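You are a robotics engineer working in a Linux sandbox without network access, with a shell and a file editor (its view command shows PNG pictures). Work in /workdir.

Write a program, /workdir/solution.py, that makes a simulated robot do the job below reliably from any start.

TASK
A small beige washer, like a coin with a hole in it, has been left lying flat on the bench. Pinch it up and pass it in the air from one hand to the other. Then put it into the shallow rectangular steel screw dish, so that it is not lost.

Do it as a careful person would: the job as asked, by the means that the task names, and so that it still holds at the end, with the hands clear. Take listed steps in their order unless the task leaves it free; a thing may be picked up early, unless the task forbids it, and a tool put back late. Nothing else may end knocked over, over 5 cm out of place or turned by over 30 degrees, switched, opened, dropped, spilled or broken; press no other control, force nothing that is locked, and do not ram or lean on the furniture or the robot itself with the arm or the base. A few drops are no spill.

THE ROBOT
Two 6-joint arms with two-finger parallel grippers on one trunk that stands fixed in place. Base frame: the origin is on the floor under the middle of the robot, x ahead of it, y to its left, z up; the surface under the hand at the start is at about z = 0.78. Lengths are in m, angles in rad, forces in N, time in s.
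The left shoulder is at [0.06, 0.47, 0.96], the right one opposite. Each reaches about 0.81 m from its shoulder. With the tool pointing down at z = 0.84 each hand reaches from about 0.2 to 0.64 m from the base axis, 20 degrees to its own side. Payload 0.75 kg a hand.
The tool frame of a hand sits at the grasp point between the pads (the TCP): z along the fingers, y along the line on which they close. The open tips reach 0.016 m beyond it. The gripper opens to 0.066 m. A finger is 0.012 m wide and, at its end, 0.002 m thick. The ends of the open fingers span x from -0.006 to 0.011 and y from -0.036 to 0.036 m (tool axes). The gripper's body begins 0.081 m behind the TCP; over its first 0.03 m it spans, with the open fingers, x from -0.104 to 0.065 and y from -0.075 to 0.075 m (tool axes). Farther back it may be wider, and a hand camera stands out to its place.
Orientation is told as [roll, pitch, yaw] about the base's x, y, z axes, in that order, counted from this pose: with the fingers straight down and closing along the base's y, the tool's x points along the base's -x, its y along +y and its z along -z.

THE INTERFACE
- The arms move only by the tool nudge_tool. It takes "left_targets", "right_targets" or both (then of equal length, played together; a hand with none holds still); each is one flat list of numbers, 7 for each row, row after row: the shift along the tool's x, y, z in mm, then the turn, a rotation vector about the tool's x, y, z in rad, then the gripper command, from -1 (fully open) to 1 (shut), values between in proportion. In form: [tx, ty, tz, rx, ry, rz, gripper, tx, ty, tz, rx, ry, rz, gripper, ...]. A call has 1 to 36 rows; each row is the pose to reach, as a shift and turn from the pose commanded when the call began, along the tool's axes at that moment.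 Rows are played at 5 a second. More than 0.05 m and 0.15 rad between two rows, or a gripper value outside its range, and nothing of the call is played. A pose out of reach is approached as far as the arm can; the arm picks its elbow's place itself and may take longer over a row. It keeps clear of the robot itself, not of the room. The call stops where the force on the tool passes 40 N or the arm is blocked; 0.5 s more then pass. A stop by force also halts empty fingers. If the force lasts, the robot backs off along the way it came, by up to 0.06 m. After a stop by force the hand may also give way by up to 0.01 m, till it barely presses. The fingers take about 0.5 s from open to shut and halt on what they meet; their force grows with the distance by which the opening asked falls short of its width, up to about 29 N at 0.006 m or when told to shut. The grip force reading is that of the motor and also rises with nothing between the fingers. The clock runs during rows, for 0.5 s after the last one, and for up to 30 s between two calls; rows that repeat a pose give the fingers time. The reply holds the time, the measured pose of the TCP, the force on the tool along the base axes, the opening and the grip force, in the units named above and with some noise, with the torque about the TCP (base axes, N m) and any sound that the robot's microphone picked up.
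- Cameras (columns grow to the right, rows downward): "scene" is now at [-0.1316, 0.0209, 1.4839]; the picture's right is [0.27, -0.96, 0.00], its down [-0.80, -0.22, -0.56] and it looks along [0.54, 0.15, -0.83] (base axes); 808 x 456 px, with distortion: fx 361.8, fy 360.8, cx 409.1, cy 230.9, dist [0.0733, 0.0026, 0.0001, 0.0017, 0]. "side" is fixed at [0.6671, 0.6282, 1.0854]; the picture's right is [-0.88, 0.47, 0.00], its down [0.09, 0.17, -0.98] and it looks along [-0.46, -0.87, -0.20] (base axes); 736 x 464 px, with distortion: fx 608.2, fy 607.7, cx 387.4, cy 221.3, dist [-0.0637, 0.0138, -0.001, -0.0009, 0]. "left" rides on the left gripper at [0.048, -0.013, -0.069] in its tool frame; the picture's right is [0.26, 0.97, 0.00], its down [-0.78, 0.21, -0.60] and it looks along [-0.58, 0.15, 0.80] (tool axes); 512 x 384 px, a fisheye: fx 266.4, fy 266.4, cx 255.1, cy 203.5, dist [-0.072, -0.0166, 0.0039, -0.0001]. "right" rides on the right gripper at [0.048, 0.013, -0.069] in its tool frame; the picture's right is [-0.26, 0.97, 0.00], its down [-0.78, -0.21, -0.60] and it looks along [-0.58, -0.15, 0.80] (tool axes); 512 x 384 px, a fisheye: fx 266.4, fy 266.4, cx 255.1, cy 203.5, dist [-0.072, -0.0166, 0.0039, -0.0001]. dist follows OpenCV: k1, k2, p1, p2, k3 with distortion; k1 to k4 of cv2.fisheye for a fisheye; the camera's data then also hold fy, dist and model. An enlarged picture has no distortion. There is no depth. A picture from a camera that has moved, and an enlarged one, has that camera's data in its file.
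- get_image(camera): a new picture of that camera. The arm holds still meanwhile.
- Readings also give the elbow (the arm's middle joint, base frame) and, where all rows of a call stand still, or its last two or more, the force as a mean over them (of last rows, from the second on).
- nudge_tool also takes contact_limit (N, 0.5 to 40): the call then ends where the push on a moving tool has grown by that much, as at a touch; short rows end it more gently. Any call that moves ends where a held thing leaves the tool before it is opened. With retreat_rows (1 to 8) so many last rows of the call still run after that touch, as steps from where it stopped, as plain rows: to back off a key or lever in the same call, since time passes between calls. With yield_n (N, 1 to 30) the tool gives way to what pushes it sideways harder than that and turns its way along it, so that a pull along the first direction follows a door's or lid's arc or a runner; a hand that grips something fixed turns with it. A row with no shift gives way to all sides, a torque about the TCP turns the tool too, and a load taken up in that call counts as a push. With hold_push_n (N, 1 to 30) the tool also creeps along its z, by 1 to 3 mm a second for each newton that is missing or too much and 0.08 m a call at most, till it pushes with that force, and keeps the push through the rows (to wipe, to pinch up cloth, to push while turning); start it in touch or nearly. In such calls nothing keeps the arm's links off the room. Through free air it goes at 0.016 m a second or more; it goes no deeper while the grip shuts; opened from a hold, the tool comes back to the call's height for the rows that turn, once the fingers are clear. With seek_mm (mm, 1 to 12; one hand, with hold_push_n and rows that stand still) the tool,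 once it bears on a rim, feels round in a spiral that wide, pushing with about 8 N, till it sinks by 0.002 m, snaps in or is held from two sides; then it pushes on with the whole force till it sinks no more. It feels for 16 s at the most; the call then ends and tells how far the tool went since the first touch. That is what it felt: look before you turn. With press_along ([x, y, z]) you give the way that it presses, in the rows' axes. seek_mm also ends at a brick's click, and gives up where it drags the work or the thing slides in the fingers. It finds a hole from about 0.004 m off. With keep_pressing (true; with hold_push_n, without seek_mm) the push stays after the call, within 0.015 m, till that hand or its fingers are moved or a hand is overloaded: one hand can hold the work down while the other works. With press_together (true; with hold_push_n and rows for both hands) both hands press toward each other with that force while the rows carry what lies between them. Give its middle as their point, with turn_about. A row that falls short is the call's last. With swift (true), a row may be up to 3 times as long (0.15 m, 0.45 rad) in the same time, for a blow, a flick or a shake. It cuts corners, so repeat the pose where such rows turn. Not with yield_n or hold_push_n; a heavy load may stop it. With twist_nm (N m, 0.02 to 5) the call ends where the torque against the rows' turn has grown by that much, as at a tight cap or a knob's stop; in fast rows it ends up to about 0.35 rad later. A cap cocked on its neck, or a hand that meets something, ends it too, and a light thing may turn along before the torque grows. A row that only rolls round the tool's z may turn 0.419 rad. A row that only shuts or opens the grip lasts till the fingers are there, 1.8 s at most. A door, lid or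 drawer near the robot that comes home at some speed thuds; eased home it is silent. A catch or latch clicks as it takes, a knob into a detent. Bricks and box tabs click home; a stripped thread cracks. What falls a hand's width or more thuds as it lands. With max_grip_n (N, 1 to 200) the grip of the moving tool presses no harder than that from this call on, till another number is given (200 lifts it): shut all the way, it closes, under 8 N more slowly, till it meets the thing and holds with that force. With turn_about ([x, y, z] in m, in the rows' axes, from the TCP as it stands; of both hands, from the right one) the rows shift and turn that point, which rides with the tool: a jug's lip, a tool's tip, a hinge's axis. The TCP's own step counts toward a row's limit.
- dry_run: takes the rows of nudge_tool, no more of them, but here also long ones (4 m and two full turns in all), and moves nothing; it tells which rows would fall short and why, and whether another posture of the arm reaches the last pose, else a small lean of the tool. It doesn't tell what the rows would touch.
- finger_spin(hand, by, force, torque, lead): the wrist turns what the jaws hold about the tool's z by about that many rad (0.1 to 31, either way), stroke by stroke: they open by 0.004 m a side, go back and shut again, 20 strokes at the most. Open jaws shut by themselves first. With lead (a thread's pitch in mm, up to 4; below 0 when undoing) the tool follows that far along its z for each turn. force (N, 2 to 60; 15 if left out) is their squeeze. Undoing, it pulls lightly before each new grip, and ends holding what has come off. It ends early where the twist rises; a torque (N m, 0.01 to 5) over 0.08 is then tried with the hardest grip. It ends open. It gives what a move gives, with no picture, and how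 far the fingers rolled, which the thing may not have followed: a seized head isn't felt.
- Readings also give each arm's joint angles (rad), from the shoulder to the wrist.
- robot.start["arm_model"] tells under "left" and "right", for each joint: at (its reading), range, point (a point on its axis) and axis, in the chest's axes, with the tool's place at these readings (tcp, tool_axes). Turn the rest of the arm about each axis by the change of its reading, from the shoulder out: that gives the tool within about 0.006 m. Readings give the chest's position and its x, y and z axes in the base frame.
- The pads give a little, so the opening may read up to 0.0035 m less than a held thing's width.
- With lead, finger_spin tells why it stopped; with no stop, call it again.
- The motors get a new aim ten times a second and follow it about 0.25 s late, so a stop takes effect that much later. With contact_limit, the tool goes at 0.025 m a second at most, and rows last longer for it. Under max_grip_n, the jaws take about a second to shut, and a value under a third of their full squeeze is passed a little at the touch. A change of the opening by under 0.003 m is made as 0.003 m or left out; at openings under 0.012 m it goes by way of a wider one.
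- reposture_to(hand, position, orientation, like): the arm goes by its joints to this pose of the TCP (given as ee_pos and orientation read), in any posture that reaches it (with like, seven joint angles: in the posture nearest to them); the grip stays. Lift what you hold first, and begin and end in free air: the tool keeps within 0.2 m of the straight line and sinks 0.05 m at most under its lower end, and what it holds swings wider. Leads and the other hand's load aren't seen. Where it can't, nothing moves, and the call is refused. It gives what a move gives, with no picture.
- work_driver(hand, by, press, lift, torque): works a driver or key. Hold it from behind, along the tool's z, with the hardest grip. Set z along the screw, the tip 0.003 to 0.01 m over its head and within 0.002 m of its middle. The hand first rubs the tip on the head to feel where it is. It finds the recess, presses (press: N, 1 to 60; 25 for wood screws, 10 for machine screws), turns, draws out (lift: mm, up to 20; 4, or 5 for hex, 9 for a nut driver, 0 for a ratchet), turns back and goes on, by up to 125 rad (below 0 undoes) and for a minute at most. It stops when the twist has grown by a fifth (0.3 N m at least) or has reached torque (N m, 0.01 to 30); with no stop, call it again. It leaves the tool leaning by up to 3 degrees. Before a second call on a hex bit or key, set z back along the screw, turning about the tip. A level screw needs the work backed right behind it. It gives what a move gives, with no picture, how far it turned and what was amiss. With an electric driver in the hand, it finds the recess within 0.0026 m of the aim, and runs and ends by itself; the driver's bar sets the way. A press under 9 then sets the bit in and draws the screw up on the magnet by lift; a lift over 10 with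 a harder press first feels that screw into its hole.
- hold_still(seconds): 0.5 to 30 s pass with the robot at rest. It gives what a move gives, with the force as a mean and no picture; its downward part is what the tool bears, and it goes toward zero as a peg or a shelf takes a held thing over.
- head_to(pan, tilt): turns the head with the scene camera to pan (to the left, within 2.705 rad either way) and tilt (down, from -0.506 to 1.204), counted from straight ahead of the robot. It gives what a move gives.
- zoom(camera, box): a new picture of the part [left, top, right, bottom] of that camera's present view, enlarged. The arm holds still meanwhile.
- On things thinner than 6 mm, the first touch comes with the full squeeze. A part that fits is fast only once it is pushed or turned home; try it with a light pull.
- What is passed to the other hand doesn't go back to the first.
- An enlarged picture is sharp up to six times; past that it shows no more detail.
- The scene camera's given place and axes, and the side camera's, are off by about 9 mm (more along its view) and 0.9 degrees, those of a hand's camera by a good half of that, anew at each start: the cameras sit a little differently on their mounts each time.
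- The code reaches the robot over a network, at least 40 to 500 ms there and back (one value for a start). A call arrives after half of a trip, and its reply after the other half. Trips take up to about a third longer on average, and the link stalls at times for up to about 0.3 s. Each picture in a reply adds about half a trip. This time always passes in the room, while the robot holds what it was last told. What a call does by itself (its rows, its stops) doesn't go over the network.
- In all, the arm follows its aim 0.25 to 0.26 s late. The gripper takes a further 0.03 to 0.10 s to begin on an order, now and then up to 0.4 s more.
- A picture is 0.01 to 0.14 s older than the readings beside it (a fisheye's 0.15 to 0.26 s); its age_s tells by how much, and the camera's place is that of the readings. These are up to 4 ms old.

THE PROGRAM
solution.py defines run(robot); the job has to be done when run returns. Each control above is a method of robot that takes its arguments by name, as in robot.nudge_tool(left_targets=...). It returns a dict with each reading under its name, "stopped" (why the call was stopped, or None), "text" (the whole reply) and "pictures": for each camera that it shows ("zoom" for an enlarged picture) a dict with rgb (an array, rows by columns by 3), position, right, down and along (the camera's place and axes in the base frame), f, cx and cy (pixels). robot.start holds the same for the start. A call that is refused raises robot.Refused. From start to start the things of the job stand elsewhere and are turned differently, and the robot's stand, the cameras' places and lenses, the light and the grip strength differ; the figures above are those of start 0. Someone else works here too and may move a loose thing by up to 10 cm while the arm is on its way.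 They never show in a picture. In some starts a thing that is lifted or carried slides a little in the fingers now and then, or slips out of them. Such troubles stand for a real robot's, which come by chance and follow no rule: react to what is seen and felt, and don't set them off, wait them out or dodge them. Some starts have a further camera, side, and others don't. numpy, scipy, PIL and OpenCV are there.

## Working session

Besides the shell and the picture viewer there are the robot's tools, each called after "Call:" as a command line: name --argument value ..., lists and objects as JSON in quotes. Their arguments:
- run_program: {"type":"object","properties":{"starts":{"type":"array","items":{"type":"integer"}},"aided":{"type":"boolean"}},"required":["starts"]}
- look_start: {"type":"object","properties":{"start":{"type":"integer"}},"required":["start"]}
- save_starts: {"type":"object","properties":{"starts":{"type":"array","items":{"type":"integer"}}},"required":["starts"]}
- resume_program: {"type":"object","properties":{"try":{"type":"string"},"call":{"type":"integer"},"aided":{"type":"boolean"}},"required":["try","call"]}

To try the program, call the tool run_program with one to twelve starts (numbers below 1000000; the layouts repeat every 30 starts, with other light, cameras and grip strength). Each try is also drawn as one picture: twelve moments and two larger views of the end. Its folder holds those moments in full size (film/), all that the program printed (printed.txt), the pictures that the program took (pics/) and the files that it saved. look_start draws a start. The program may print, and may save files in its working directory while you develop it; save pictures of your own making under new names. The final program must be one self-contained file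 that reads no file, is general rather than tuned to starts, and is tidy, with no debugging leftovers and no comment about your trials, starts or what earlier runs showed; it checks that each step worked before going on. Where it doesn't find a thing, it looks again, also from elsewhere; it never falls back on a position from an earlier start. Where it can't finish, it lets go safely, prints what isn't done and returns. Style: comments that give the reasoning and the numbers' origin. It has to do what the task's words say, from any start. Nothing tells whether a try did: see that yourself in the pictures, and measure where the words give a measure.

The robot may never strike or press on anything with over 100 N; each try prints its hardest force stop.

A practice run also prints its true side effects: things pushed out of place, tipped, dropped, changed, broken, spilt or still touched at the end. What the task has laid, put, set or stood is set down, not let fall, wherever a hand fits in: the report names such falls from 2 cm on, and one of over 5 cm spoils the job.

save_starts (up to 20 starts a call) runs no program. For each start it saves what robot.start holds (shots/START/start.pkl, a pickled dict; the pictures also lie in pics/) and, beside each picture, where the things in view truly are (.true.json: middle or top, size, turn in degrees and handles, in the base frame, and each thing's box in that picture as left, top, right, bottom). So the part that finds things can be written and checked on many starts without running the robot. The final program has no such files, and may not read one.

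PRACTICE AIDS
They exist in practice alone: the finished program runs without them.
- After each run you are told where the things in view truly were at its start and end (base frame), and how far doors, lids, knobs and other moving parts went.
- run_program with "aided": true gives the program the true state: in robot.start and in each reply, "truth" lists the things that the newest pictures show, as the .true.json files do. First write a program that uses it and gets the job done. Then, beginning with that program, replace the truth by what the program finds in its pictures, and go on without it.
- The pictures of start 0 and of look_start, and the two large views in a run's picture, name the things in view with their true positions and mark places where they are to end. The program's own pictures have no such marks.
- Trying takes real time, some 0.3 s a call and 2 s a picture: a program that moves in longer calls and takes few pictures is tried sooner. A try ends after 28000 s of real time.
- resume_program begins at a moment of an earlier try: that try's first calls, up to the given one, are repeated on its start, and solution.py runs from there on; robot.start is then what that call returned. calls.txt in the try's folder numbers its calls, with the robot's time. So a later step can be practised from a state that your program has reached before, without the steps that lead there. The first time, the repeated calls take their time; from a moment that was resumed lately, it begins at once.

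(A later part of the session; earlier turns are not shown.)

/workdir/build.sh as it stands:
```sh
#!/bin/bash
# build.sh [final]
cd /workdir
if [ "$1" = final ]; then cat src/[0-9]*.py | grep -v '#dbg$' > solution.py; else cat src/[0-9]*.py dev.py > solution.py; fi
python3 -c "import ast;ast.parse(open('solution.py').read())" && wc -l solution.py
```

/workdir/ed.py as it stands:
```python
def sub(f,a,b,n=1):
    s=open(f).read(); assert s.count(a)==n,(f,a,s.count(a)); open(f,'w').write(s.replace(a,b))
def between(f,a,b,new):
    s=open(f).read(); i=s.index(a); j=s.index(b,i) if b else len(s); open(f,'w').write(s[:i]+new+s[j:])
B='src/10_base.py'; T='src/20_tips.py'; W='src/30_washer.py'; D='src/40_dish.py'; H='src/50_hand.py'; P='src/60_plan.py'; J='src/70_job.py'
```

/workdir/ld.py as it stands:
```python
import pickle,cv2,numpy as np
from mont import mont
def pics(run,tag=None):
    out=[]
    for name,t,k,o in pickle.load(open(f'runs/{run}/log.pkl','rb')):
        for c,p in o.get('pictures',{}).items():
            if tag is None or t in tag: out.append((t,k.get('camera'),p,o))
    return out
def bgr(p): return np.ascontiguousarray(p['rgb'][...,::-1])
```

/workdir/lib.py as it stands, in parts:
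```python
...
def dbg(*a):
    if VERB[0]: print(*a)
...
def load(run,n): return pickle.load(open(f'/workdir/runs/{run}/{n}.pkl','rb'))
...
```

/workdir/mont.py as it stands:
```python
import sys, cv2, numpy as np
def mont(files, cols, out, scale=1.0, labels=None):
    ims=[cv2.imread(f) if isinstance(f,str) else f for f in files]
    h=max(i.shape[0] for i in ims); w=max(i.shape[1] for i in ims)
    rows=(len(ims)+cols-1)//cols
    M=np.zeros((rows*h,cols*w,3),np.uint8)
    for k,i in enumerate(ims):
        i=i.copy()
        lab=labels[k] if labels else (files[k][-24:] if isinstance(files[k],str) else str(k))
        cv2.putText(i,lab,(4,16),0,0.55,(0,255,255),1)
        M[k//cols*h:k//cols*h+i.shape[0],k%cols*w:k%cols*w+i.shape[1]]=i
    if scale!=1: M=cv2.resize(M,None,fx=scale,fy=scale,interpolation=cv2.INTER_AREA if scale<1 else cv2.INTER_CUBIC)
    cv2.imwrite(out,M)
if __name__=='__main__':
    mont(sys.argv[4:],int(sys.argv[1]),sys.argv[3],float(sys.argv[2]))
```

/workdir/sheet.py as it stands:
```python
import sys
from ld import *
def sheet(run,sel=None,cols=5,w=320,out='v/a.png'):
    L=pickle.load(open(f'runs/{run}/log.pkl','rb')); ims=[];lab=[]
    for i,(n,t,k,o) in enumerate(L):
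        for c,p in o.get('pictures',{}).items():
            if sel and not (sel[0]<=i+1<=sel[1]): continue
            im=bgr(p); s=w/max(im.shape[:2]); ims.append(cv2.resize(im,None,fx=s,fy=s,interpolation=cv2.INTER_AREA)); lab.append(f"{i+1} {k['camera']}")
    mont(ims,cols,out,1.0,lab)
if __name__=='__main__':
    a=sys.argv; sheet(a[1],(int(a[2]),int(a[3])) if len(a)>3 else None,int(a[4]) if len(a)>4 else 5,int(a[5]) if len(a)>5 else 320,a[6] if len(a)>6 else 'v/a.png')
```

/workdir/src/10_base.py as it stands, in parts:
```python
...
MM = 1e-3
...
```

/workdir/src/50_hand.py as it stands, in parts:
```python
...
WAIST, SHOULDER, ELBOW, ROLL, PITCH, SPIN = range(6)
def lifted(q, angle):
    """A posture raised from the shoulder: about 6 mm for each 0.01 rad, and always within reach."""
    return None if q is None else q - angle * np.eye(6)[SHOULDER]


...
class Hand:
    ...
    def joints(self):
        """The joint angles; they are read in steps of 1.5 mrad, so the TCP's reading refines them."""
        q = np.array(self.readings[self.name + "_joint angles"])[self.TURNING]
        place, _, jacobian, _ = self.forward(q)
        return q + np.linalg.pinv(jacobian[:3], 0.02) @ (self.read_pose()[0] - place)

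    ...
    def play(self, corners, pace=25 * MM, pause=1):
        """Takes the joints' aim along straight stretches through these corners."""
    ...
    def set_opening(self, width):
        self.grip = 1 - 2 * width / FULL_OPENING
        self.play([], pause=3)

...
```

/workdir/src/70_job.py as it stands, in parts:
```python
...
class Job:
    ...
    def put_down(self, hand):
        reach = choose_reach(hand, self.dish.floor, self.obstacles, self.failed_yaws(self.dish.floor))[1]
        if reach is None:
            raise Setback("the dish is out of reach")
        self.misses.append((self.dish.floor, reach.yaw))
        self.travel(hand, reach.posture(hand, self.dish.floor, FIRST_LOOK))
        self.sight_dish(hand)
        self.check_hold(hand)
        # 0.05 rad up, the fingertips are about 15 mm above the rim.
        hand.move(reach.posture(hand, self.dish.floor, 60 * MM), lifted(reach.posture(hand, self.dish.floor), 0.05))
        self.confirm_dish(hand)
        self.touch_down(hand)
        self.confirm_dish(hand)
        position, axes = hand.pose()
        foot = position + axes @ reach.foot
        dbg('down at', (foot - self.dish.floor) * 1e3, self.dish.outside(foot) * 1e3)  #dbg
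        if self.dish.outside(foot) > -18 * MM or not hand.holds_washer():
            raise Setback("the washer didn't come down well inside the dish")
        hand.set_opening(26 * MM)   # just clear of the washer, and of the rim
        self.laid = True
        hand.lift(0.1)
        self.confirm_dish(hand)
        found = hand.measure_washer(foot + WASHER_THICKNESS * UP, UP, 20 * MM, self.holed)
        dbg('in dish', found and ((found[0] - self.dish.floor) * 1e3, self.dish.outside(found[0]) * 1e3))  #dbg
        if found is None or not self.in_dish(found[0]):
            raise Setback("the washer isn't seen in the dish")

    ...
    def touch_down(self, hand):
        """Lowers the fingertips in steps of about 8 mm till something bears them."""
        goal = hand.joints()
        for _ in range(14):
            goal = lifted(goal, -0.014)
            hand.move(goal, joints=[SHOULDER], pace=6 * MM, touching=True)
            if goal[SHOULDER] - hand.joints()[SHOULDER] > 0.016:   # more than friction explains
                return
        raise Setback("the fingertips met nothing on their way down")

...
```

Call:
run_program --starts '[2,13,5,20,7,16]'

```text
start 2: the program ran to its end; ended at 225 s after 113 calls; force stops 0; side effects: none; picture: runs/018_start2/film.png
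truly, at the start (base frame, m): washer middle [0.379, 0.011, 0.781], turned -48.0 degrees; screw dish top [0.49, 0.0, 0.783], turned -90.0 degrees; fan rotor middle [0.397, -0.26, 0.885], turned to -0.0 degrees (shut 0.0, open 360.0); scorched fuse middle [0.321, -0.13, 0.783], turned -60.0 degrees; battery middle [0.3, -0.062, 0.787], turned 5.0 degrees; fume fan switch middle [0.359, -0.215, 0.802], turned to -12.0 degrees (shut -12.0, open 12.0); fume fan middle [0.4, -0.26, 0.867], turned -90.0 degrees; battery middle [0.3, 0.012, 0.787], turned -10.0 degrees; screw dish middle [0.49, 0.0, 0.787], turned -90.0 degrees; bench power supply switch middle [0.564, -0.224, 0.814], turned to -12.0 degrees (shut -12.0, open 12.0); fume fan plug middle [0.44, -0.403, 0.88], turned 180.0 degrees; black test lead middle [0.349, 0.189, 0.789]; voltage dial middle [0.556, -0.278, 0.813], turned to 0.0 degrees (shut 0.0, open 270.0); fume fan cord middle [0.429, -0.37, 0.802]; soldering iron cord middle [0.623, -0.081, 0.785]; red test lead middle [0.317, 0.319, 0.793]
truly, at the end (base frame, m): washer middle [0.498, 0.006, 0.785], turned 117.0 degrees; screw dish top [0.492, -0.002, 0.783], turned -90.0 degrees; fan rotor middle [0.397, -0.26, 0.885], turned to -0.0 degrees (shut 0.0, open 360.0); black meter plug middle [0.338, 0.358, 0.812], turned -84.0 degrees; red meter plug middle [0.351, 0.359, 0.812], turned -84.0 degrees; fume fan middle [0.4, -0.26, 0.867], turned -90.0 degrees; fume fan plug middle [0.44, -0.403, 0.88], turned 180.0 degrees; red test lead middle [0.317, 0.319, 0.793]; multimeter dial middle [0.381, 0.388, 0.81], turned to 0.0 degrees (shut 0.0, open 324.0); fume fan switch middle [0.359, -0.215, 0.802], turned to -12.0 degrees (shut -12.0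, open 12.0); red test probe middle [0.391, 0.435, 0.81], turned -91.0 degrees; multimeter middle [0.386, 0.389, 0.794], turned -84.0 degrees; black test lead middle [0.349, 0.189, 0.789]; fume fan cord middle [0.429, -0.37, 0.802]; scorched fuse middle [0.321, -0.13, 0.783], turned -60.0 degrees; fork terminal middle [0.46, 0.292, 0.785], turned -90.0 degrees
truly, parts that move: fan rotor turns from 0 (shut) to 360 (open) degrees: -0 at the start, -0 to -0 on the way, -0 at the end; fume fan switch turns from -12 (shut) to 12 (open) degrees: -12 at the start, -12 to -12 on the way, -12 at the end; bench power supply switch turns from -12 (shut) to 12 (open) degrees: -12 at the start, -12 to -12 on the way, -12 at the end; voltage dial turns from 0 (shut) to 270 (open) degrees: 0 at the start, 0 to 0 on the way, 0 at the end; multimeter dial turns from 0 (shut) to 324 (open) degrees: 0 at the start, 0 to 0 on the way, 0 at the end; soldering station switch turns from -12 (shut) to 12 (open) degrees: -12 at the start, -12 to -12 on the way, -12 at the end
scenario ('bench',)
Setback: practice: put back.
Done: the washer was passed from hand to hand and lies in the dish.

start 13: the program ran to its end; ended at 227 s after 121 calls; force stops 1, the hardest at 40 N; side effects: none; picture: runs/018_start13/film.png
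truly, at the start (base frame, m): washer middle [0.347, -0.089, 0.781], turned -65.0 degrees; screw dish top [0.44, 0.05, 0.783], turned -90.0 degrees; fan rotor middle [0.347, -0.21, 0.885], turned to -0.0 degrees (shut 0.0, open 360.0); fume fan middle [0.35, -0.21, 0.867], turned -90.0 degrees; fume fan switch middle [0.309, -0.165, 0.802], turned to -12.0 degrees (shut -12.0, open 12.0); battery middle [0.25, 0.062, 0.787], turned -10.0 degrees; black test lead middle [0.299, 0.239, 0.789]; scorched fuse middle [0.271, -0.08, 0.783], turned -60.0 degrees; screw dish middle [0.44, 0.05, 0.787], turned -90.0 degrees; battery middle [0.25, -0.012, 0.787], turned 5.0 degrees; fume fan plug middle [0.39, -0.353, 0.88], turned 180.0 degrees; black test probe middle [0.461, 0.31, 0.785], turned -148.0 degrees; pliers middle [0.557, 0.185, 0.788], turned -98.0 degrees; fork terminal middle [0.41, 0.342, 0.785], turned -90.0 degrees; red test lead middle [0.267, 0.369, 0.793]; bench power supply switch middle [0.514, -0.174, 0.814], turned to -12.0 degrees (shut -12.0, open 12.0)
truly, at the end (base frame, m): washer middle [0.44, 0.058, 0.785], turned -21.0 degrees; screw dish top [0.439, 0.051, 0.783], turned -90.0 degrees; fan rotor middle [0.347, -0.21, 0.885], turned to -0.0 degrees (shut 0.0, open 360.0); fume fan plug middle [0.39, -0.353, 0.88], turned 180.0 degrees; fume fan middle [0.35, -0.21, 0.867], turned -90.0 degrees; black meter plug middle [0.288, 0.408, 0.812], turned -84.0 degrees; red meter plug middle [0.301, 0.409, 0.812], turned -84.0 degrees; fume fan cord middle [0.379, -0.32, 0.802]; red test lead middle [0.267, 0.369, 0.793]; fume fan switch middle [0.309, -0.165, 0.802], turned to -12.0 degrees (shut -12.0, open 12.0); black test lead middle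 [0.299, 0.239, 0.789]; multimeter dial middle [0.331, 0.438, 0.81], turned to 0.0 degrees (shut 0.0, open 324.0); multimeter middle [0.336, 0.439, 0.794], turned -84.0 degrees; red test probe middle [0.341, 0.485, 0.81], turned -91.0 degrees; fork terminal middle [0.41, 0.342, 0.785], turned -90.0 degrees; scorched fuse middle [0.271, -0.08, 0.783], turned -60.0 degrees
truly, parts that move: fan rotor turns from 0 (shut) to 360 (open) degrees: -0 at the start, -0 to -0 on the way, -0 at the end; fume fan switch turns from -12 (shut) to 12 (open) degrees: -12 at the start, -12 to -12 on the way, -12 at the end; bench power supply switch turns from -12 (shut) to 12 (open) degrees: -12 at the start, -12 to -12 on the way, -12 at the end; multimeter dial turns from 0 (shut) to 324 (open) degrees: 0 at the start, 0 to 0 on the way, 0 at the end; voltage dial turns from 0 (shut) to 270 (open) degrees: 0 at the start, 0 to 0 on the way, 0 at the end; temperature dial turns from 0 (shut) to 270 (open) degrees: 0 at the start, 0 to 0 on the way, 0 at the end; soldering station switch turns from -12 (shut) to 12 (open) degrees: -12 at the start, -12 to -12 on the way, -12 at the end
scenario ('bench',)
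Setback: the right arm didn't finish its move (stopped in row 1 (right hand): the force on the tool passed its limit at 40 N (the readings are from after the stop); the commanded pose is now the measured one).
Done: the washer was passed from hand to hand and lies in the dish.

start 5: the program ran to its end; ended at 297 s after 149 calls; force stops 0; side effects: none; picture: runs/018_start5/film.png
truly, at the start (base frame, m): washer middle [0.468, -0.11, 0.781], turned 157.0 degrees; screw dish top [0.49, 0.0, 0.783], turned -90.0 degrees; black test lead middle [0.349, 0.189, 0.789]; fan rotor middle [0.397, -0.26, 0.885], turned to -0.0 degrees (shut 0.0, open 360.0); battery middle [0.3, 0.012, 0.787], turned -10.0 degrees; black test probe middle [0.511, 0.26, 0.785], turned -148.0 degrees; fork terminal middle [0.46, 0.292, 0.785], turned -90.0 degrees; screw dish middle [0.49, 0.0, 0.787], turned -90.0 degrees; red test lead middle [0.317, 0.319, 0.793]; fume fan middle [0.4, -0.26, 0.867], turned -90.0 degrees; red meter plug middle [0.351, 0.359, 0.812], turned -84.0 degrees; black meter plug middle [0.338, 0.358, 0.812], turned -84.0 degrees; pliers middle [0.607, 0.135, 0.788], turned -98.0 degrees; fume fan switch middle [0.359, -0.215, 0.802], turned to -12.0 degrees (shut -12.0, open 12.0); battery middle [0.3, -0.062, 0.787], turned 5.0 degrees; multimeter dial middle [0.381, 0.388, 0.81], turned to 0.0 degrees (shut 0.0, open 324.0)
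truly, at the end (base frame, m): washer middle [0.512, 0.033, 0.785], turned 137.0 degrees; screw dish top [0.49, -0.002, 0.783], turned -88.0 degrees; fan rotor middle [0.397, -0.26, 0.885], turned to -0.0 degrees (shut 0.0, open 360.0); black meter plug middle [0.338, 0.358, 0.812], turned -84.0 degrees; fume fan middle [0.4, -0.26, 0.867], turned -90.0 degrees; red meter plug middle [0.351, 0.359, 0.812], turned -84.0 degrees; fume fan plug middle [0.44, -0.403, 0.88], turned 180.0 degrees; red test lead middle [0.317, 0.319, 0.793]; fume fan switch middle [0.359, -0.215, 0.802], turned to -12.0 degrees (shut -12.0, open 12.0); multimeter dial middle [0.381, 0.388, 0.81], turned to 0.0 degrees (shut 0.0, open 324.0); black test lead middle [0.349, 0.189, 0.789]; red test probe middle [0.391, 0.435, 0.81], turned -91.0 degrees; multimeter middle [0.386, 0.389, 0.794], turned -84.0 degrees; fume fan cord middle [0.429, -0.37, 0.802]; scorched fuse middle [0.321, -0.13, 0.783], turned -60.0 degrees; fork terminal middle [0.46, 0.292, 0.785], turned -90.0 degrees
truly, parts that move: fan rotor turns from 0 (shut) to 360 (open) degrees: -0 at the start, -0 to -0 on the way, -0 at the end; fume fan switch turns from -12 (shut) to 12 (open) degrees: -12 at the start, -12 to -12 on the way, -12 at the end; multimeter dial turns from 0 (shut) to 324 (open) degrees: 0 at the start, 0 to 0 on the way, 0 at the end; bench power supply switch turns from -12 (shut) to 12 (open) degrees: -12 at the start, -12 to -12 on the way, -12 at the end; voltage dial turns from 0 (shut) to 270 (open) degrees: 0 at the start, 0 to 0 on the way, 0 at the end; temperature dial turns from 0 (shut) to 270 (open) degrees: 0 at the start, 0 to 0 on the way, 0 at the end; soldering station switch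 turns from -12 (shut) to 12 (open) degrees: -12 at the start, -12 to -12 on the way, -12 at the end; lighter lever slides from 0 (shut) to 3 (open) mm: -0 at the start, -0 to -0 on the way, -0 at the end
scenario ('dishfirst', [0.012, 0.025, 0])
Setback: practice: laid.
Setback: no hand can get at the washer.
Setback: no hand can get at the washer.
Setback: no hand can get at the washer.
Setback: the fingertips didn't come down beside the washer.
Setback: no hand can get at the washer.
Setback: no hand can get at the washer.
Setback: no hand can get at the washer.
Setback: no hand can get at the washer.
Setback: the fingers shut on nothing, or on more than the washer.
Not done: the washer wasn't passed from hand to hand.

start 20: the program ran to its end; ended at 309 s after 151 calls; force stops 0; side effects: none; picture: runs/018_start20/film.png
truly, at the start (base frame, m): washer middle [0.412, 0.038, 0.781], turned -53.0 degrees; screw dish top [0.49, 0.0, 0.783], turned -90.0 degrees; fan rotor middle [0.397, -0.26, 0.885], turned to -0.0 degrees (shut 0.0, open 360.0); fume fan middle [0.4, -0.26, 0.867], turned -90.0 degrees; fume fan switch middle [0.359, -0.215, 0.802], turned to -12.0 degrees (shut -12.0, open 12.0); scorched fuse middle [0.321, -0.13, 0.783], turned -60.0 degrees; battery middle [0.3, -0.062, 0.787], turned 5.0 degrees; black test lead middle [0.349, 0.189, 0.789]; battery middle [0.3, 0.012, 0.787], turned -10.0 degrees; red test lead middle [0.317, 0.319, 0.793]; black meter plug middle [0.338, 0.358, 0.812], turned -84.0 degrees; red meter plug middle [0.351, 0.359, 0.812], turned -84.0 degrees; fume fan plug middle [0.44, -0.403, 0.88], turned -180.0 degrees; screw dish middle [0.49, 0.0, 0.787], turned -90.0 degrees;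 fork terminal middle [0.46, 0.292, 0.785], turned -90.0 degrees; bench power supply switch middle [0.564, -0.224, 0.814], turned to -12.0 degrees (shut -12.0, open 12.0)
truly, at the end (base frame, m): washer middle [0.497, 0.004, 0.785], turned -121.0 degrees; screw dish top [0.494, 0.0, 0.783], turned -92.0 degrees; fan rotor middle [0.397, -0.26, 0.885], turned to -0.0 degrees (shut 0.0, open 360.0); black meter plug middle [0.338, 0.358, 0.812], turned -84.0 degrees; fume fan middle [0.4, -0.26, 0.867], turned -90.0 degrees; red meter plug middle [0.351, 0.359, 0.812], turned -84.0 degrees; fume fan plug middle [0.44, -0.403, 0.88], turned -180.0 degrees; red test lead middle [0.317, 0.319, 0.793]; fume fan switch middle [0.359, -0.215, 0.802], turned to -12.0 degrees (shut -12.0, open 12.0); multimeter dial middle [0.381, 0.388, 0.81], turned to 0.0 degrees (shut 0.0, open 324.0); red test probe middle [0.391, 0.435, 0.81], turned -91.0 degrees; multimeter middle [0.386, 0.389, 0.794], turned -84.0 degrees; black test lead middle [0.349, 0.189, 0.789]; fume fan cord middle [0.429, -0.37, 0.802]; scorched fuse middle [0.321, -0.13, 0.783], turned -60.0 degrees; fork terminal middle [0.46, 0.292, 0.785], turned -90.0 degrees
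truly, parts that move: fan rotor turns from 0 (shut) to 360 (open) degrees: -0 at the start, -0 to -0 on the way, -0 at the end; fume fan switch turns from -12 (shut) to 12 (open) degrees: -12 at the start, -12 to -12 on the way, -12 at the end; bench power supply switch turns from -12 (shut) to 12 (open) degrees: -12 at the start, -12 to -12 on the way, -12 at the end; multimeter dial turns from 0 (shut) to 324 (open) degrees: 0 at the start, 0 to 0 on the way, 0 at the end; soldering station switch turns from -12 (shut) to 12 (open) degrees: -12 at the start, -12 to -12 on the way, -12 at the end; temperature dial turns from 0 (shut) to 270 (open) degrees: 0 at the start, 0 to 0 on the way, 0 at the end; voltage dial turns from 0 (shut) to 270 (open) degrees: 0 at the start, 0 to 0 on the way, 0 at the end
scenario ('dishfirst', [0.012, 0.025, 0])
Setback: the washer is no longer where it was.
Setback: practice: laid.
Setback: the left arm didn't finish its move (stopped in row 10 (left hand): the held thing left the tool; the commanded pose is now the measured one).
Done: the washer was passed from hand to hand and lies in the dish.

start 7: the program ran to its end; ended at 148 s after 76 calls; force stops 0; side effects: none; picture: runs/018_start7/film.png
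truly, at the start (base frame, m): washer middle [0.415, -0.041, 0.781], turned -82.0 degrees; screw dish top [0.49, 0.0, 0.783], turned -90.0 degrees; fan rotor middle [0.397, -0.26, 0.885], turned to -0.0 degrees (shut 0.0, open 360.0); fume fan middle [0.4, -0.26, 0.867], turned -90.0 degrees; black test lead middle [0.349, 0.189, 0.789]; fume fan switch middle [0.359, -0.215, 0.802], turned to -12.0 degrees (shut -12.0, open 12.0); black test probe middle [0.511, 0.26, 0.785], turned -148.0 degrees; fork terminal middle [0.46, 0.292, 0.785], turned -90.0 degrees; scorched fuse middle [0.321, -0.13, 0.783], turned -60.0 degrees; red test lead middle [0.317, 0.319, 0.793]; fume fan plug middle [0.44, -0.403, 0.88], turned 180.0 degrees; red meter plug middle [0.351, 0.359, 0.812], turned -84.0 degrees; black meter plug middle [0.338, 0.358, 0.812], turned -84.0 degrees; battery middle [0.3, 0.012, 0.787], turned -10.0 degrees; battery middle [0.3, -0.062, 0.787], turned 5.0 degrees; multimeter dial middle [0.381, 0.388, 0.81], turned to 0.0 degrees (shut 0.0, open 324.0)
truly, at the end (base frame, m): washer middle [0.498, 0.003, 0.785], turned -61.0 degrees; screw dish top [0.493, 0.0, 0.783], turned -90.0 degrees; fan rotor middle [0.397, -0.26, 0.885], turned to -0.0 degrees (shut 0.0, open 360.0); black meter plug middle [0.338, 0.358, 0.812], turned -84.0 degrees; fume fan middle [0.4, -0.26, 0.867], turned -90.0 degrees; fume fan plug middle [0.44, -0.403, 0.88], turned 180.0 degrees; red meter plug middle [0.351, 0.359, 0.812], turned -84.0 degrees; red test lead middle [0.317, 0.319, 0.793]; fume fan switch middle [0.359, -0.215, 0.802], turned to -12.0 degrees (shut -12.0, open 12.0); multimeter dial middle [0.381, 0.388, 0.81], turned to 0.0 degrees (shut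 0.0, open 324.0); red test probe middle [0.391, 0.435, 0.81], turned -91.0 degrees; black test lead middle [0.349, 0.189, 0.789]; multimeter middle [0.386, 0.389, 0.794], turned -84.0 degrees; fume fan cord middle [0.429, -0.37, 0.802]; scorched fuse middle [0.321, -0.13, 0.783], turned -60.0 degrees; fork terminal middle [0.46, 0.292, 0.785], turned -90.0 degrees
truly, parts that move: fan rotor turns from 0 (shut) to 360 (open) degrees: -0 at the start, -0 to -0 on the way, -0 at the end; fume fan switch turns from -12 (shut) to 12 (open) degrees: -12 at the start, -12 to -12 on the way, -12 at the end; multimeter dial turns from 0 (shut) to 324 (open) degrees: 0 at the start, 0 to 0 on the way, 0 at the end; bench power supply switch turns from -12 (shut) to 12 (open) degrees: -12 at the start, -12 to -12 on the way, -12 at the end; voltage dial turns from 0 (shut) to 270 (open) degrees: 0 at the start, 0 to 0 on the way, 0 at the end; soldering station switch turns from -12 (shut) to 12 (open) degrees: -12 at the start, -12 to -12 on the way, -12 at the end
scenario ('lean', 30)
Setback: the dish has been moved.
Done: the washer was passed from hand to hand and lies in the dish.

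start 16: the program ran to its end; ended at 195 s after 98 calls; force stops 0; side effects: none; picture: runs/018_start16/film.png
truly, at the start (base frame, m): washer middle [0.341, 0.112, 0.781], turned 100.0 degrees; screw dish top [0.49, 0.05, 0.783], turned -90.0 degrees; fan rotor middle [0.397, -0.21, 0.885], turned to -0.0 degrees (shut 0.0, open 360.0); fume fan middle [0.4, -0.21, 0.867], turned -90.0 degrees; fume fan switch middle [0.359, -0.165, 0.802], turned to -12.0 degrees (shut -12.0, open 12.0); scorched fuse middle [0.321, -0.08, 0.783], turned -60.0 degrees; battery middle [0.3, -0.012, 0.787], turned 5.0 degrees; battery middle [0.3, 0.062, 0.787], turned -10.0 degrees; fume fan plug middle [0.44, -0.353, 0.88], turned 180.0 degrees; black test lead middle [0.349, 0.239, 0.789]; bench power supply switch middle [0.564, -0.174, 0.814], turned to -12.0 degrees (shut -12.0, open 12.0); black meter plug middle [0.338, 0.408, 0.812], turned -84.0 degrees; screw dish middle [0.49, 0.05, 0.787], turned -90.0 degrees; red meter plug middle [0.351, 0.409, 0.812], turned -84.0 degrees; red test lead middle [0.317, 0.369, 0.793]; fume fan cord middle [0.429, -0.32, 0.802]
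truly, at the end (base frame, m): washer middle [0.498, 0.046, 0.785], turned 81.0 degrees; screw dish top [0.491, 0.047, 0.783], turned -90.0 degrees; fan rotor middle [0.397, -0.21, 0.885], turned to -0.0 degrees (shut 0.0, open 360.0); fume fan plug middle [0.44, -0.353, 0.88], turned 180.0 degrees; black meter plug middle [0.338, 0.408, 0.812], turned -84.0 degrees; red meter plug middle [0.351, 0.409, 0.812], turned -84.0 degrees; red test lead middle [0.317, 0.369, 0.793]; fume fan middle [0.4, -0.21, 0.867], turned -90.0 degrees; black test lead middle [0.349, 0.239, 0.789]; multimeter dial middle [0.381, 0.438, 0.81], turned to 0.0 degrees (shut 0.0, open 324.0); fume fan switch middle [0.359, -0.165, 0.802], turned to -12.0 degrees (shut -12.0, open 12.0); fume fan cord middle [0.429, -0.32, 0.802]; multimeter middle [0.386, 0.439, 0.794], turned -84.0 degrees; red test probe middle [0.391, 0.485, 0.81], turned -91.0 degrees; fork terminal middle [0.46, 0.342, 0.785], turned -90.0 degrees; battery middle [0.3, 0.062, 0.787], turned -10.0 degrees
truly, parts that move: fan rotor turns from 0 (shut) to 360 (open) degrees: -0 at the start, -0 to -0 on the way, -0 at the end; fume fan switch turns from -12 (shut) to 12 (open) degrees: -12 at the start, -12 to -12 on the way, -12 at the end; bench power supply switch turns from -12 (shut) to 12 (open) degrees: -12 at the start, -12 to -12 on the way, -12 at the end; voltage dial turns from 0 (shut) to 270 (open) degrees: 0 at the start, 0 to 0 on the way, 0 at the end; multimeter dial turns from 0 (shut) to 324 (open) degrees: 0 at the start, 0 to 0 on the way, 0 at the end; soldering station switch turns from -12 (shut) to 12 (open) degrees: -12 at the start, -12 to -12 on the way, -12 at the end
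scenario ('lean', 30)
Setback: the right arm didn't finish its move (stopped in row 14 (right hand): the held thing left the tool; the commanded pose is now the measured one).
Done: the washer was passed from hand to hand and lies in the dish.
```

```bash
cd /workdir; ./brief.sh 018; grep -B14 -A6 "STOP" runs/018_start13/dbg.txt | grep -v -E "fit|guess" | cut -c1-230
```

```text
== runs/018_start13
5:S1.60/0.54 0.93 27:L[2.6 1.1 0.6] 25 34:L[1.0 0.6 0.7] 25 54:M[-1.6 0.2 -1.0] 56:M[ 0.2 -0.9 -0.7] 79:STOP stopped in row 1 (right hand): the force on the tool passed its l 79:SETBACK the right arm didn't finish its move (stopped in row 1 (right  80:retake left True [ 1.5 26.1 0.8 -1.5 0.4 1. ] 81:retake right True [ 0.2 52.5 -1.1 0.1 1.0 -0. ] 86:S1.27/0.57 0.93 99:L[-0.1 2.3 0.9] 0 D0.73 d0.55 d0.49 down-30 d0.57
== runs/018_start16
5:S1.63/0.51 0.89 27:L[0.3 0.2 1.0] 30 34:STOP stopped in row 14 (right hand): the held thing left the tool; the 34:SETBACK the right arm didn't finish its move (stopped in row 14 (right 35:retake left True [ 0.1 23.4 0.2 0.0 0.5 0. ] 36:retake right True [ 0.1 55.5 0.5 -1.9 0.6 2. ] 40:S1.69/0.52 0.89 52:L[0.2 0.9 0.9] 0 72:M[ 0.8 -0.6 0.4] D0.86 d0.73 d0.50 down-23 d0.74
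== runs/018_start2
5:S1.12/0.46 0.69 27:L[-3.3 0.2 0.6] -10 33:L[-1.4 -0.8 0.8] -10 53:M[-0.0 0.2 0.0] 58:SLID[ 0.5, 0.1 , -1.8] 75:SETBACK practice: put back 80:S0.75/0.45 0.69 91:L[-1.6 0.0 0.4 ] -10 D0.91 d0.70 d0.48 down-35 d0.69
== runs/018_start20
5:S1.26/0.45 0.84 23:SETBACK the washer is no longer where it was 28:S1.30/0.47 0.85 40:L[0.0 1.3 0.7] 0 D0.90 56:SETBACK practice: laid 60:S1.24/0.45 0.81 73:L[-0.2 0.6 0.0] -35 78:STOP stopped in row 10 (left hand): the held thing left the tool; the  78:SETBACK the left arm didn't finish its move (stopped in row 10 (left h 79:retake left True [-0.3 56.1 -1.0 2.0 2.8 -2. ] 80:retake right True [ 0.4 26.5 -0.0 -1.6 0.3 -0. ] 84:S0.79/0.47 0.81 95:L[-1.4 1. -0.2] -30 103:L[ 0.1 -0.0 0.0] -30 112:SLID[0.5, 0.0, 1.8] 123:M[ 0.4 2.0 -0.6] 125:M[ 1.2 -1.3 -0.0] D0.90 d0.67 d0.49 down-33 d0.77
== runs/018_start5
5:S1.72/0.56 0.79 26:L[-0.4 1.1 1.0] 0 D0.80 44:SETBACK practice: laid 48:S1.24/0.56 0.80 48:SETBACK no hand can get at the washer 51:S1.05/0.58 0.80 51:SETBACK no hand can get at the washer 54:S0.86/0.58 0.80 54:SETBACK no hand can get at the washer 57:S0.74/0.57 0.80 59:S1.27/0.74 0.80 69:L[ 2.4 -0.7 -9.1] -25 74:L[ 1.6 -1.9 -9.1] -25 79:L[ 1.6 -2.2 -9.3] -25 84:L[ 0.3 -1.9 -9.1] -25 89:L[ 1.4 -1.8 -9.3] -25 91:SETBACK the fingertips didn't come down beside the washer 96:S0.81/0.60 0.79 96:SETBACK no hand can get at the washer 99:S0.71/0.57 0.80 101:S1.13/0.71 0.84 101:SETBACK no hand can get at the washer 105:S0.69/0.58 0.80 107:S1.05/0.69 0.85 107:SETBACK no hand can get at the washer 111:S0.71/0.56 0.80 113:S0.80/0.71 0.85 113:SETBACK no hand can get at the washer 117:S0.68/0.56 0.80 119:S0.68/0.62 0.84 121:S0.68/0.62 0.84 123:S0.68/0.63 0.84 126:S0.68/0.63 0.84 128:S0.68/0.63 0.84 130:S0.68/0.63 0.84 142:L[ 0.8 -0.0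 0.6] -20 147:SETBACK the fingers shut on nothing, or on more than the washer
== runs/018_start7
5:S1.78/0.52 0.88 29:L[-0.9 0.8 0.2] 30 49:M[ 1.0 -0.0 0.0] D0.74 61:SETBACK the dish has been moved D0.86 d0.47 d0.49 down-29 d0.56
[66]    held (array([-0.303,  0.011, -8.645]), array([ -0.368,   0.103, -57.295]), array([-0.317, -0.101,  0.319])) (0, 55)
[66]   travel right [3.8, 1.2, 0.2, 0.3, 0.5] ends 0 0 [ 1.096  0.796  1.081 -0.338  1.386 -1.179]
[68]   move right err mrad [ 0.     3.863 -0.    -0.     0.    -0.   ] tip [-0.843  2.59   1.047] F [-6.4, -14.1, 0.9]
[69]   move right err mrad [-0.     1.875 -0.     0.    -0.     0.   ] tip [ 0.115  0.221 -0.897] F [-8.2, -17.2, 1.1]
[70]   move right err mrad [-0.    4.81 -0.    0.    0.    0.  ] tip [-0.145 -0.333 -1.898] F [-7.3, -12.0, 1.8]
[71]   move right err mrad [ 0.     5.135 -0.    -0.     0.     0.   ] tip [ 0.2   -0.656 -2.017] F [-10.4, -22.6, 1.0]
[72]   move right err mrad [-0.     4.838 -0.    -0.     0.    -0.   ] tip [ 0.234 -0.025 -1.51 ] F [-9.6, -19.3, 2.5]
[73]   move right err mrad [-0.     5.783 -0.    -0.     0.    -0.   ] tip [ 0.867 -0.685 -1.775] F [-10.0, -19.5, 1.7]
[74]   move right err mrad [-0.     2.718 -0.    -0.     0.    -0.   ] tip [ 1.125  0.049 -0.424] F [-2.1, -4.2, 5.2]
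[75]   move right err mrad [-0.     8.667 -0.    -0.     0.    -0.   ] tip [ 1.297  0.152 -1.458] F [-11.8, -23.8, 2.5]
[76]   move right err mrad [-0.     4.241 -0.    -0.     0.    -0.   ] tip [1.77  1.272 1.034] F [-11.0, -21.0, 4.7]
[77]   move right err mrad [-0.    -9.215 -0.    -0.     0.    -0.   ] tip [3.055 3.57  7.87 ] F [4.1, 10.5, 10.6]
[78]   move right err mrad [  0.    -21.001  -0.     -0.      0.     -0.   ] tip [ 4.288  5.795 14.739] F [-9.3, -16.9, 15.6]
[79] STOP stopped in row 1 (right hand): the force on the tool passed its limit at 40 N (the readings are from after the stop); the commanded pose is now the measured one [ 0.01 -0.03 -0.01 -0.01  0.03  0.  ]
[79] SETBACK the right arm didn't finish its move (stopped in row 1 (right hand): the force on the tool passed its limit at 40 N (the readings are from after the stop); the commanded pose is now the measured one)
[80] retake left True [ 1.51 26.12  0.8  -1.57  0.4   1.  ]
[81] retake right True [ 0.22 52.53 -1.16  0.17  1.02 -0.  ]
[82]   move right err mrad [ 0.    25.941 11.712  7.058 -9.026  2.49 ] tip [ -3.267  -3.308 -16.837] F [-1.4, -3.9, -7.1]
[82]   travel right [26.0, 3.0, 0.2, 0.4, 0.5] ends 0.01721 0 [ 0.73  -0.336  1.783  0.001  1.695  0.729]
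[83]   move right err mrad [0.    9.012 0.    0.    0.    0.   ] tip [-2.226 -0.412 -5.344] F [0.2, 2.0, 5.6]
```

```bash
cd /workdir; cat > t_slip.py <<'E'
from lib import *
for f in sorted(glob.glob('runs/*/log.pkl')):
    run=f.split('/')[1]
    if not os.path.exists(f'runs/{run}/dbg.txt') or 'held thing left' not in open(f'runs/{run}/dbg.txt').read(): continue
    L=load(run,'log'); last={}
    for i,(n,_,k,o) in enumerate(L):
        if n!='nudge_tool': continue
        h='left' if 'left_targets' in k else 'right'; g=k[h+'_targets'][-1]
        if g==1 and h not in last: last[h]=(i+1,o['clock'],np.array(o[h+'_ee_pos']))
        if g!=1: last.pop(h,None)
        if o['stopped'] and 'held thing' in o['stopped']:
            print(run,h,'pinch call',last[h][0],'slip call',i+1,'dt %.1f'%(o['clock']-last[h][1]),'moved',(np.array(o[h+'_ee_pos'])-last[h][2])*1e3,'ori',np.degrees(o[h+'_orientation']),o['stopped'][:20], [x for x in o['text'].split('\n') if 'sound' in x.lower() or 'thud' in x][:1])
E
python3 t_slip.py; python3 sheet.py 018_start20 70 84 5 300; grep -E "held|landed|lifted" runs/018_start{20,16}/dbg.txt | cut -c1-200
```

```text
011_start8 left pinch call 49 slip call 49 dt 0.0 moved [0. 0. 0.] ori [-84.28  47.1    6.02] stopped in row 2 (ri ['heard: thud']
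015_start5 right pinch call 32 slip call 36 dt 12.8 moved [-103.5   92.5  104.2] ori [28.88  0.23 32.2 ] stopped in row 9 (ri ['heard: thud']
016_start18 left pinch call 31 slip call 35 dt 12.5 moved [-101.8    9.    79.7] ori [-26.93  15.18  -5.39] stopped in row 10 (l []
017_start43 left pinch call 44 slip call 47 dt 9.8 moved [ 0.5  1.7 74. ] ori [-12.09 -40.91 -60.5 ] stopped in row 4 (le []
018_start16 right pinch call 31 slip call 34 dt 12.8 moved [-12.8   9.7  89.4] ori [-26.47  -4.13 149.31] stopped in row 14 (r []
018_start20 left pinch call 77 slip call 78 dt 3.3 moved [-1.4  1.7 51. ] ori [ -2.58 -35.41   2.41] stopped in row 10 (l []
runs/018_start20/dbg.txt:[40] landed miss [0.09 1.34 0.76] roll 0.6995 z 0.7805 lean 0
runs/018_start20/dbg.txt:[45] lifted 0.0166
runs/018_start20/dbg.txt:[46]    held (array([ 0.162, -0.087, -4.01 ]), array([ -0.311,   0.259, -57.294]), array([-0.078, -0.087, -0.235])) (69, 100)
runs/018_start20/dbg.txt:[73] landed miss [-0.22  0.63  0.05] roll -0.1081 z 0.7874 lean -35
runs/018_start20/dbg.txt:[78] STOP stopped in row 10 (left hand): the held thing left the tool; the commanded pose is now the measured one [ 0.    0.04  0.    0.01  0.   -0.  ]
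runs/018_start20/dbg.txt:[78] SETBACK the left arm didn't finish its move (stopped in row 10 (left hand): the held thing left the tool; the commanded pose is now the measured one)
runs/018_start20/dbg.txt:[95] landed miss [-1.42  1.   -0.21] roll 0.9205 z 0.7853 lean -30
runs/018_start20/dbg.txt:[103] landed miss [ 0.19 -0.03  0.05] roll 0.3516 z 0.7851 lean -30
runs/018_start20/dbg.txt:[108] lifted 0.0162
runs/018_start20/dbg.txt:[109]    held (array([ 3.002, -0.075, -2.276]), array([-28.601,   0.415, -49.645]), array([-0.312, -0.075,  0.275])) (0, 51)
runs/018_start20/dbg.txt:[112]    held (array([ 3.525,  0.022, -0.417]), array([-28.645,   0.288, -49.621]), array([0.523, 0.097, 1.859])) (0, 52)
runs/018_start20/dbg.txt:[130]    held (array([ 1.854,  0.09 , -8.95 ]), array([  0.369,   0.426, -57.293]), array([ 0.643,  0.09 , -1.385])) (58, 109)
runs/018_start20/dbg.txt:[135]    held (array([ 2.221,  0.08 , -8.912]), array([ -0.008,   0.746, -57.291]), array([ 0.367, -0.01 ,  0.038])) (56, 109)
runs/018_start20/dbg.txt:[138]    held (array([ 2.862,  0.087, -7.865]), array([  0.192,   0.165, -57.295]), array([0.641, 0.007, 1.047])) (69, 94)
runs/018_start16/dbg.txt:[27] landed miss [0.37 0.23 1.03] roll 0.8754 z 0.7796 lean 30
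runs/018_start16/dbg.txt:[32] lifted 0.0165
runs/018_start16/dbg.txt:[33]    held (array([-2.242,  0.24 , -3.145]), array([ 28.189,   0.253, -49.881]), array([ 0.131,  0.24 , -0.   ])) (56, 107)
runs/018_start16/dbg.txt:[34] STOP stopped in row 14 (right hand): the held thing left the tool; the commanded pose is now the measured one [ 0.11  0.11  0.16 -0.66 -0.15 -2.08]
runs/018_start16/dbg.txt:[34] SETBACK the right arm didn't finish its move (stopped in row 14 (right hand): the held thing left the tool; the commanded pose is now the measured one)
runs/018_start16/dbg.txt:[52] landed miss [0.21 0.91 0.98] roll -0.6178 z 0.7823 lean 0
runs/018_start16/dbg.txt:[57] lifted 0.0165
runs/018_start16/dbg.txt:[58]    held (array([ 0.173, -0.033, -4.057]), array([ -0.187,  -0.523, -57.293]), array([-0.199, -0.033, -0.084])) (55, 92)
runs/018_start16/dbg.txt:[61]    held (array([ 0.132, -0.052, -3.974]), array([ -0.273,  -0.543, -57.293]), array([-0.04 , -0.019,  0.082])) (70, 96)
runs/018_start16/dbg.txt:[77]    held (array([ 1.022,  0.013, -8.196]), array([  0.25 ,  -0.412, -57.294]), array([ 0.16 ,  0.013, -1.166])) (0, 55)
runs/018_start16/dbg.txt:[82]    held (array([ 0.358,  0.032, -8.157]), array([ -0.15 ,  -0.193, -57.295]), array([-0.664,  0.019,  0.039])) (0, 63)
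runs/018_start16/dbg.txt:[85]    held (array([ 0.425,  0.028, -8.157]), array([  0.163,  -0.183, -57.295]), array([ 0.067, -0.004,  0.   ])) (0, 54)
```

```bash
cd /workdir; python3 - <<'E'
from lib import *
L=load('018_start13','log')
for i in (76,77,78): o=L[i][3]; print(i+1,o['right_ee_pos'],o['right_wrist_force'],o['right_opening'],o['right_joint angles'],o['clock'])
# biggest force readings over recent runs
R=[]
for f in sorted(glob.glob('runs/01[5-8]*/log.pkl')):
    run=f.split('/')[1]; L=load(run,'log')
    for i,(n,_,k,o) in enumerate(L):
        if n=='nudge_tool':
            h='left' if 'left_targets' in k else 'right'
            R.append((np.linalg.norm(o[h+'_wrist_force']),run,i+1,h,o[h+'_wrist_force'],o[h+'_ee_pos'],o[h+'_joint angles'][3],o[h+'_joint angles'][5]))
R.sort(key=lambda r:-r[0])
for r in R[:16]: print('%.1f'%r[0],*r[1:])
print(np.percentile([r[0] for r in R],[50,90,99]))
E
```

```text
77 [0.3503, -0.0465, 0.7933] [4.1, 10.5, 10.6] 0.0162 [1.101, 0.916, 0.0, 1.059, -0.347, 1.396, -1.185] 149.0
78 [0.3502, -0.0466, 0.7931] [-9.3, -16.9, 15.6] 0.0162 [1.103, 0.92, 0.0, 1.058, -0.356, 1.398, -1.185] 150.7
79 [0.3475, -0.0489, 0.7941] [-2.1, -5.2, -1.8] 0.0281 [1.108, 0.92, 0.0, 1.058, -0.358, 1.417, -1.183] 151.6
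34.6 017_start32 58 left [-13.9, 30.5, -8.4] [0.3018, -0.0802, 0.959] 0.665 1.445
33.7 018_start2 74 right [-16.0, -21.3, 20.7] [0.387, -0.0118, 0.7968] 1.175 0.995
33.0 017_start37 37 right [-12.0, -29.8, -7.4] [0.2815, 0.078, 0.9539] 0.796 1.379
32.0 016_start24 76 left [25.0, -19.9, -1.4] [0.5279, 0.0049, 0.9189] 0.892 0.935
31.8 018_start5 75 left [19.9, -24.3, -4.7] [0.5161, 0.0351, 0.8227] 0.85 1.056
31.3 018_start2 110 right [19.8, 23.9, -3.8] [0.5011, 0.0156, 0.8621] 0.974 0.785
30.8 017_start37 73 left [21.1, -22.2, -3.5] [0.4975, -0.0132, 0.8544] 1.005 0.764
29.7 017_start32 63 left [-24.2, 12.5, 11.8] [0.6436, 0.1624, 0.809] 1.03 0.628
29.5 018_start5 70 left [18.7, -21.8, -6.7] [0.5164, 0.0362, 0.8167] 0.841 1.059
29.3 017_start32 69 left [-25.6, 13.9, 3.1] [0.6491, 0.1611, 0.8136] 0.822 0.845
29.2 016_start29 65 left [22.9, -17.1, -5.9] [0.5234, 0.0145, 0.8586] 1.103 0.721
28.9 018_start7 60 right [-19.1, -21.4, -3.8] [0.4509, -0.0282, 0.908] 0.984 1.183
28.8 017_start31 62 left [-20.3, 20.4, 1.6] [0.5053, -0.0051, 0.8237] 0.824 0.942
28.7 017_start39 66 right [-19.3, -21.1, 2.3] [0.4974, 0.0188, 0.8324] 0.742 1.007
28.5 018_start5 83 left [-15.9, 17.5, 15.9] [0.5155, 0.0353, 0.8113] 0.843 1.051
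28.5 016_start24 210 left [-18.9, 17.3, 12.4] [0.5014, 0.0358, 0.7986] 0.894 1.028
[13.62 22.84 27.74]
```

```bash
cd /workdir; python3 - <<'E'
from ed import *
sub(J,'''            if goal[SHOULDER] - hand.joints()[SHOULDER] > 0.016:   # more than friction explains
                return
''','''            excess = goal[SHOULDER] - hand.joints()[SHOULDER]
            if excess > 0.016:   # more than friction explains
                hand.play([lifted(hand.aim, excess)])   # so that they rest there without pressing
                return
''')
sub(J,'''        hand.set_opening(26 * MM)   # just clear of the washer, and of the rim
        self.laid = True
''','''        self.laid = True
        hand.set_opening(26 * MM)   # just clear of the washer, and of the rim
''')
E
./build.sh
```

```text
1411 solution.py
```

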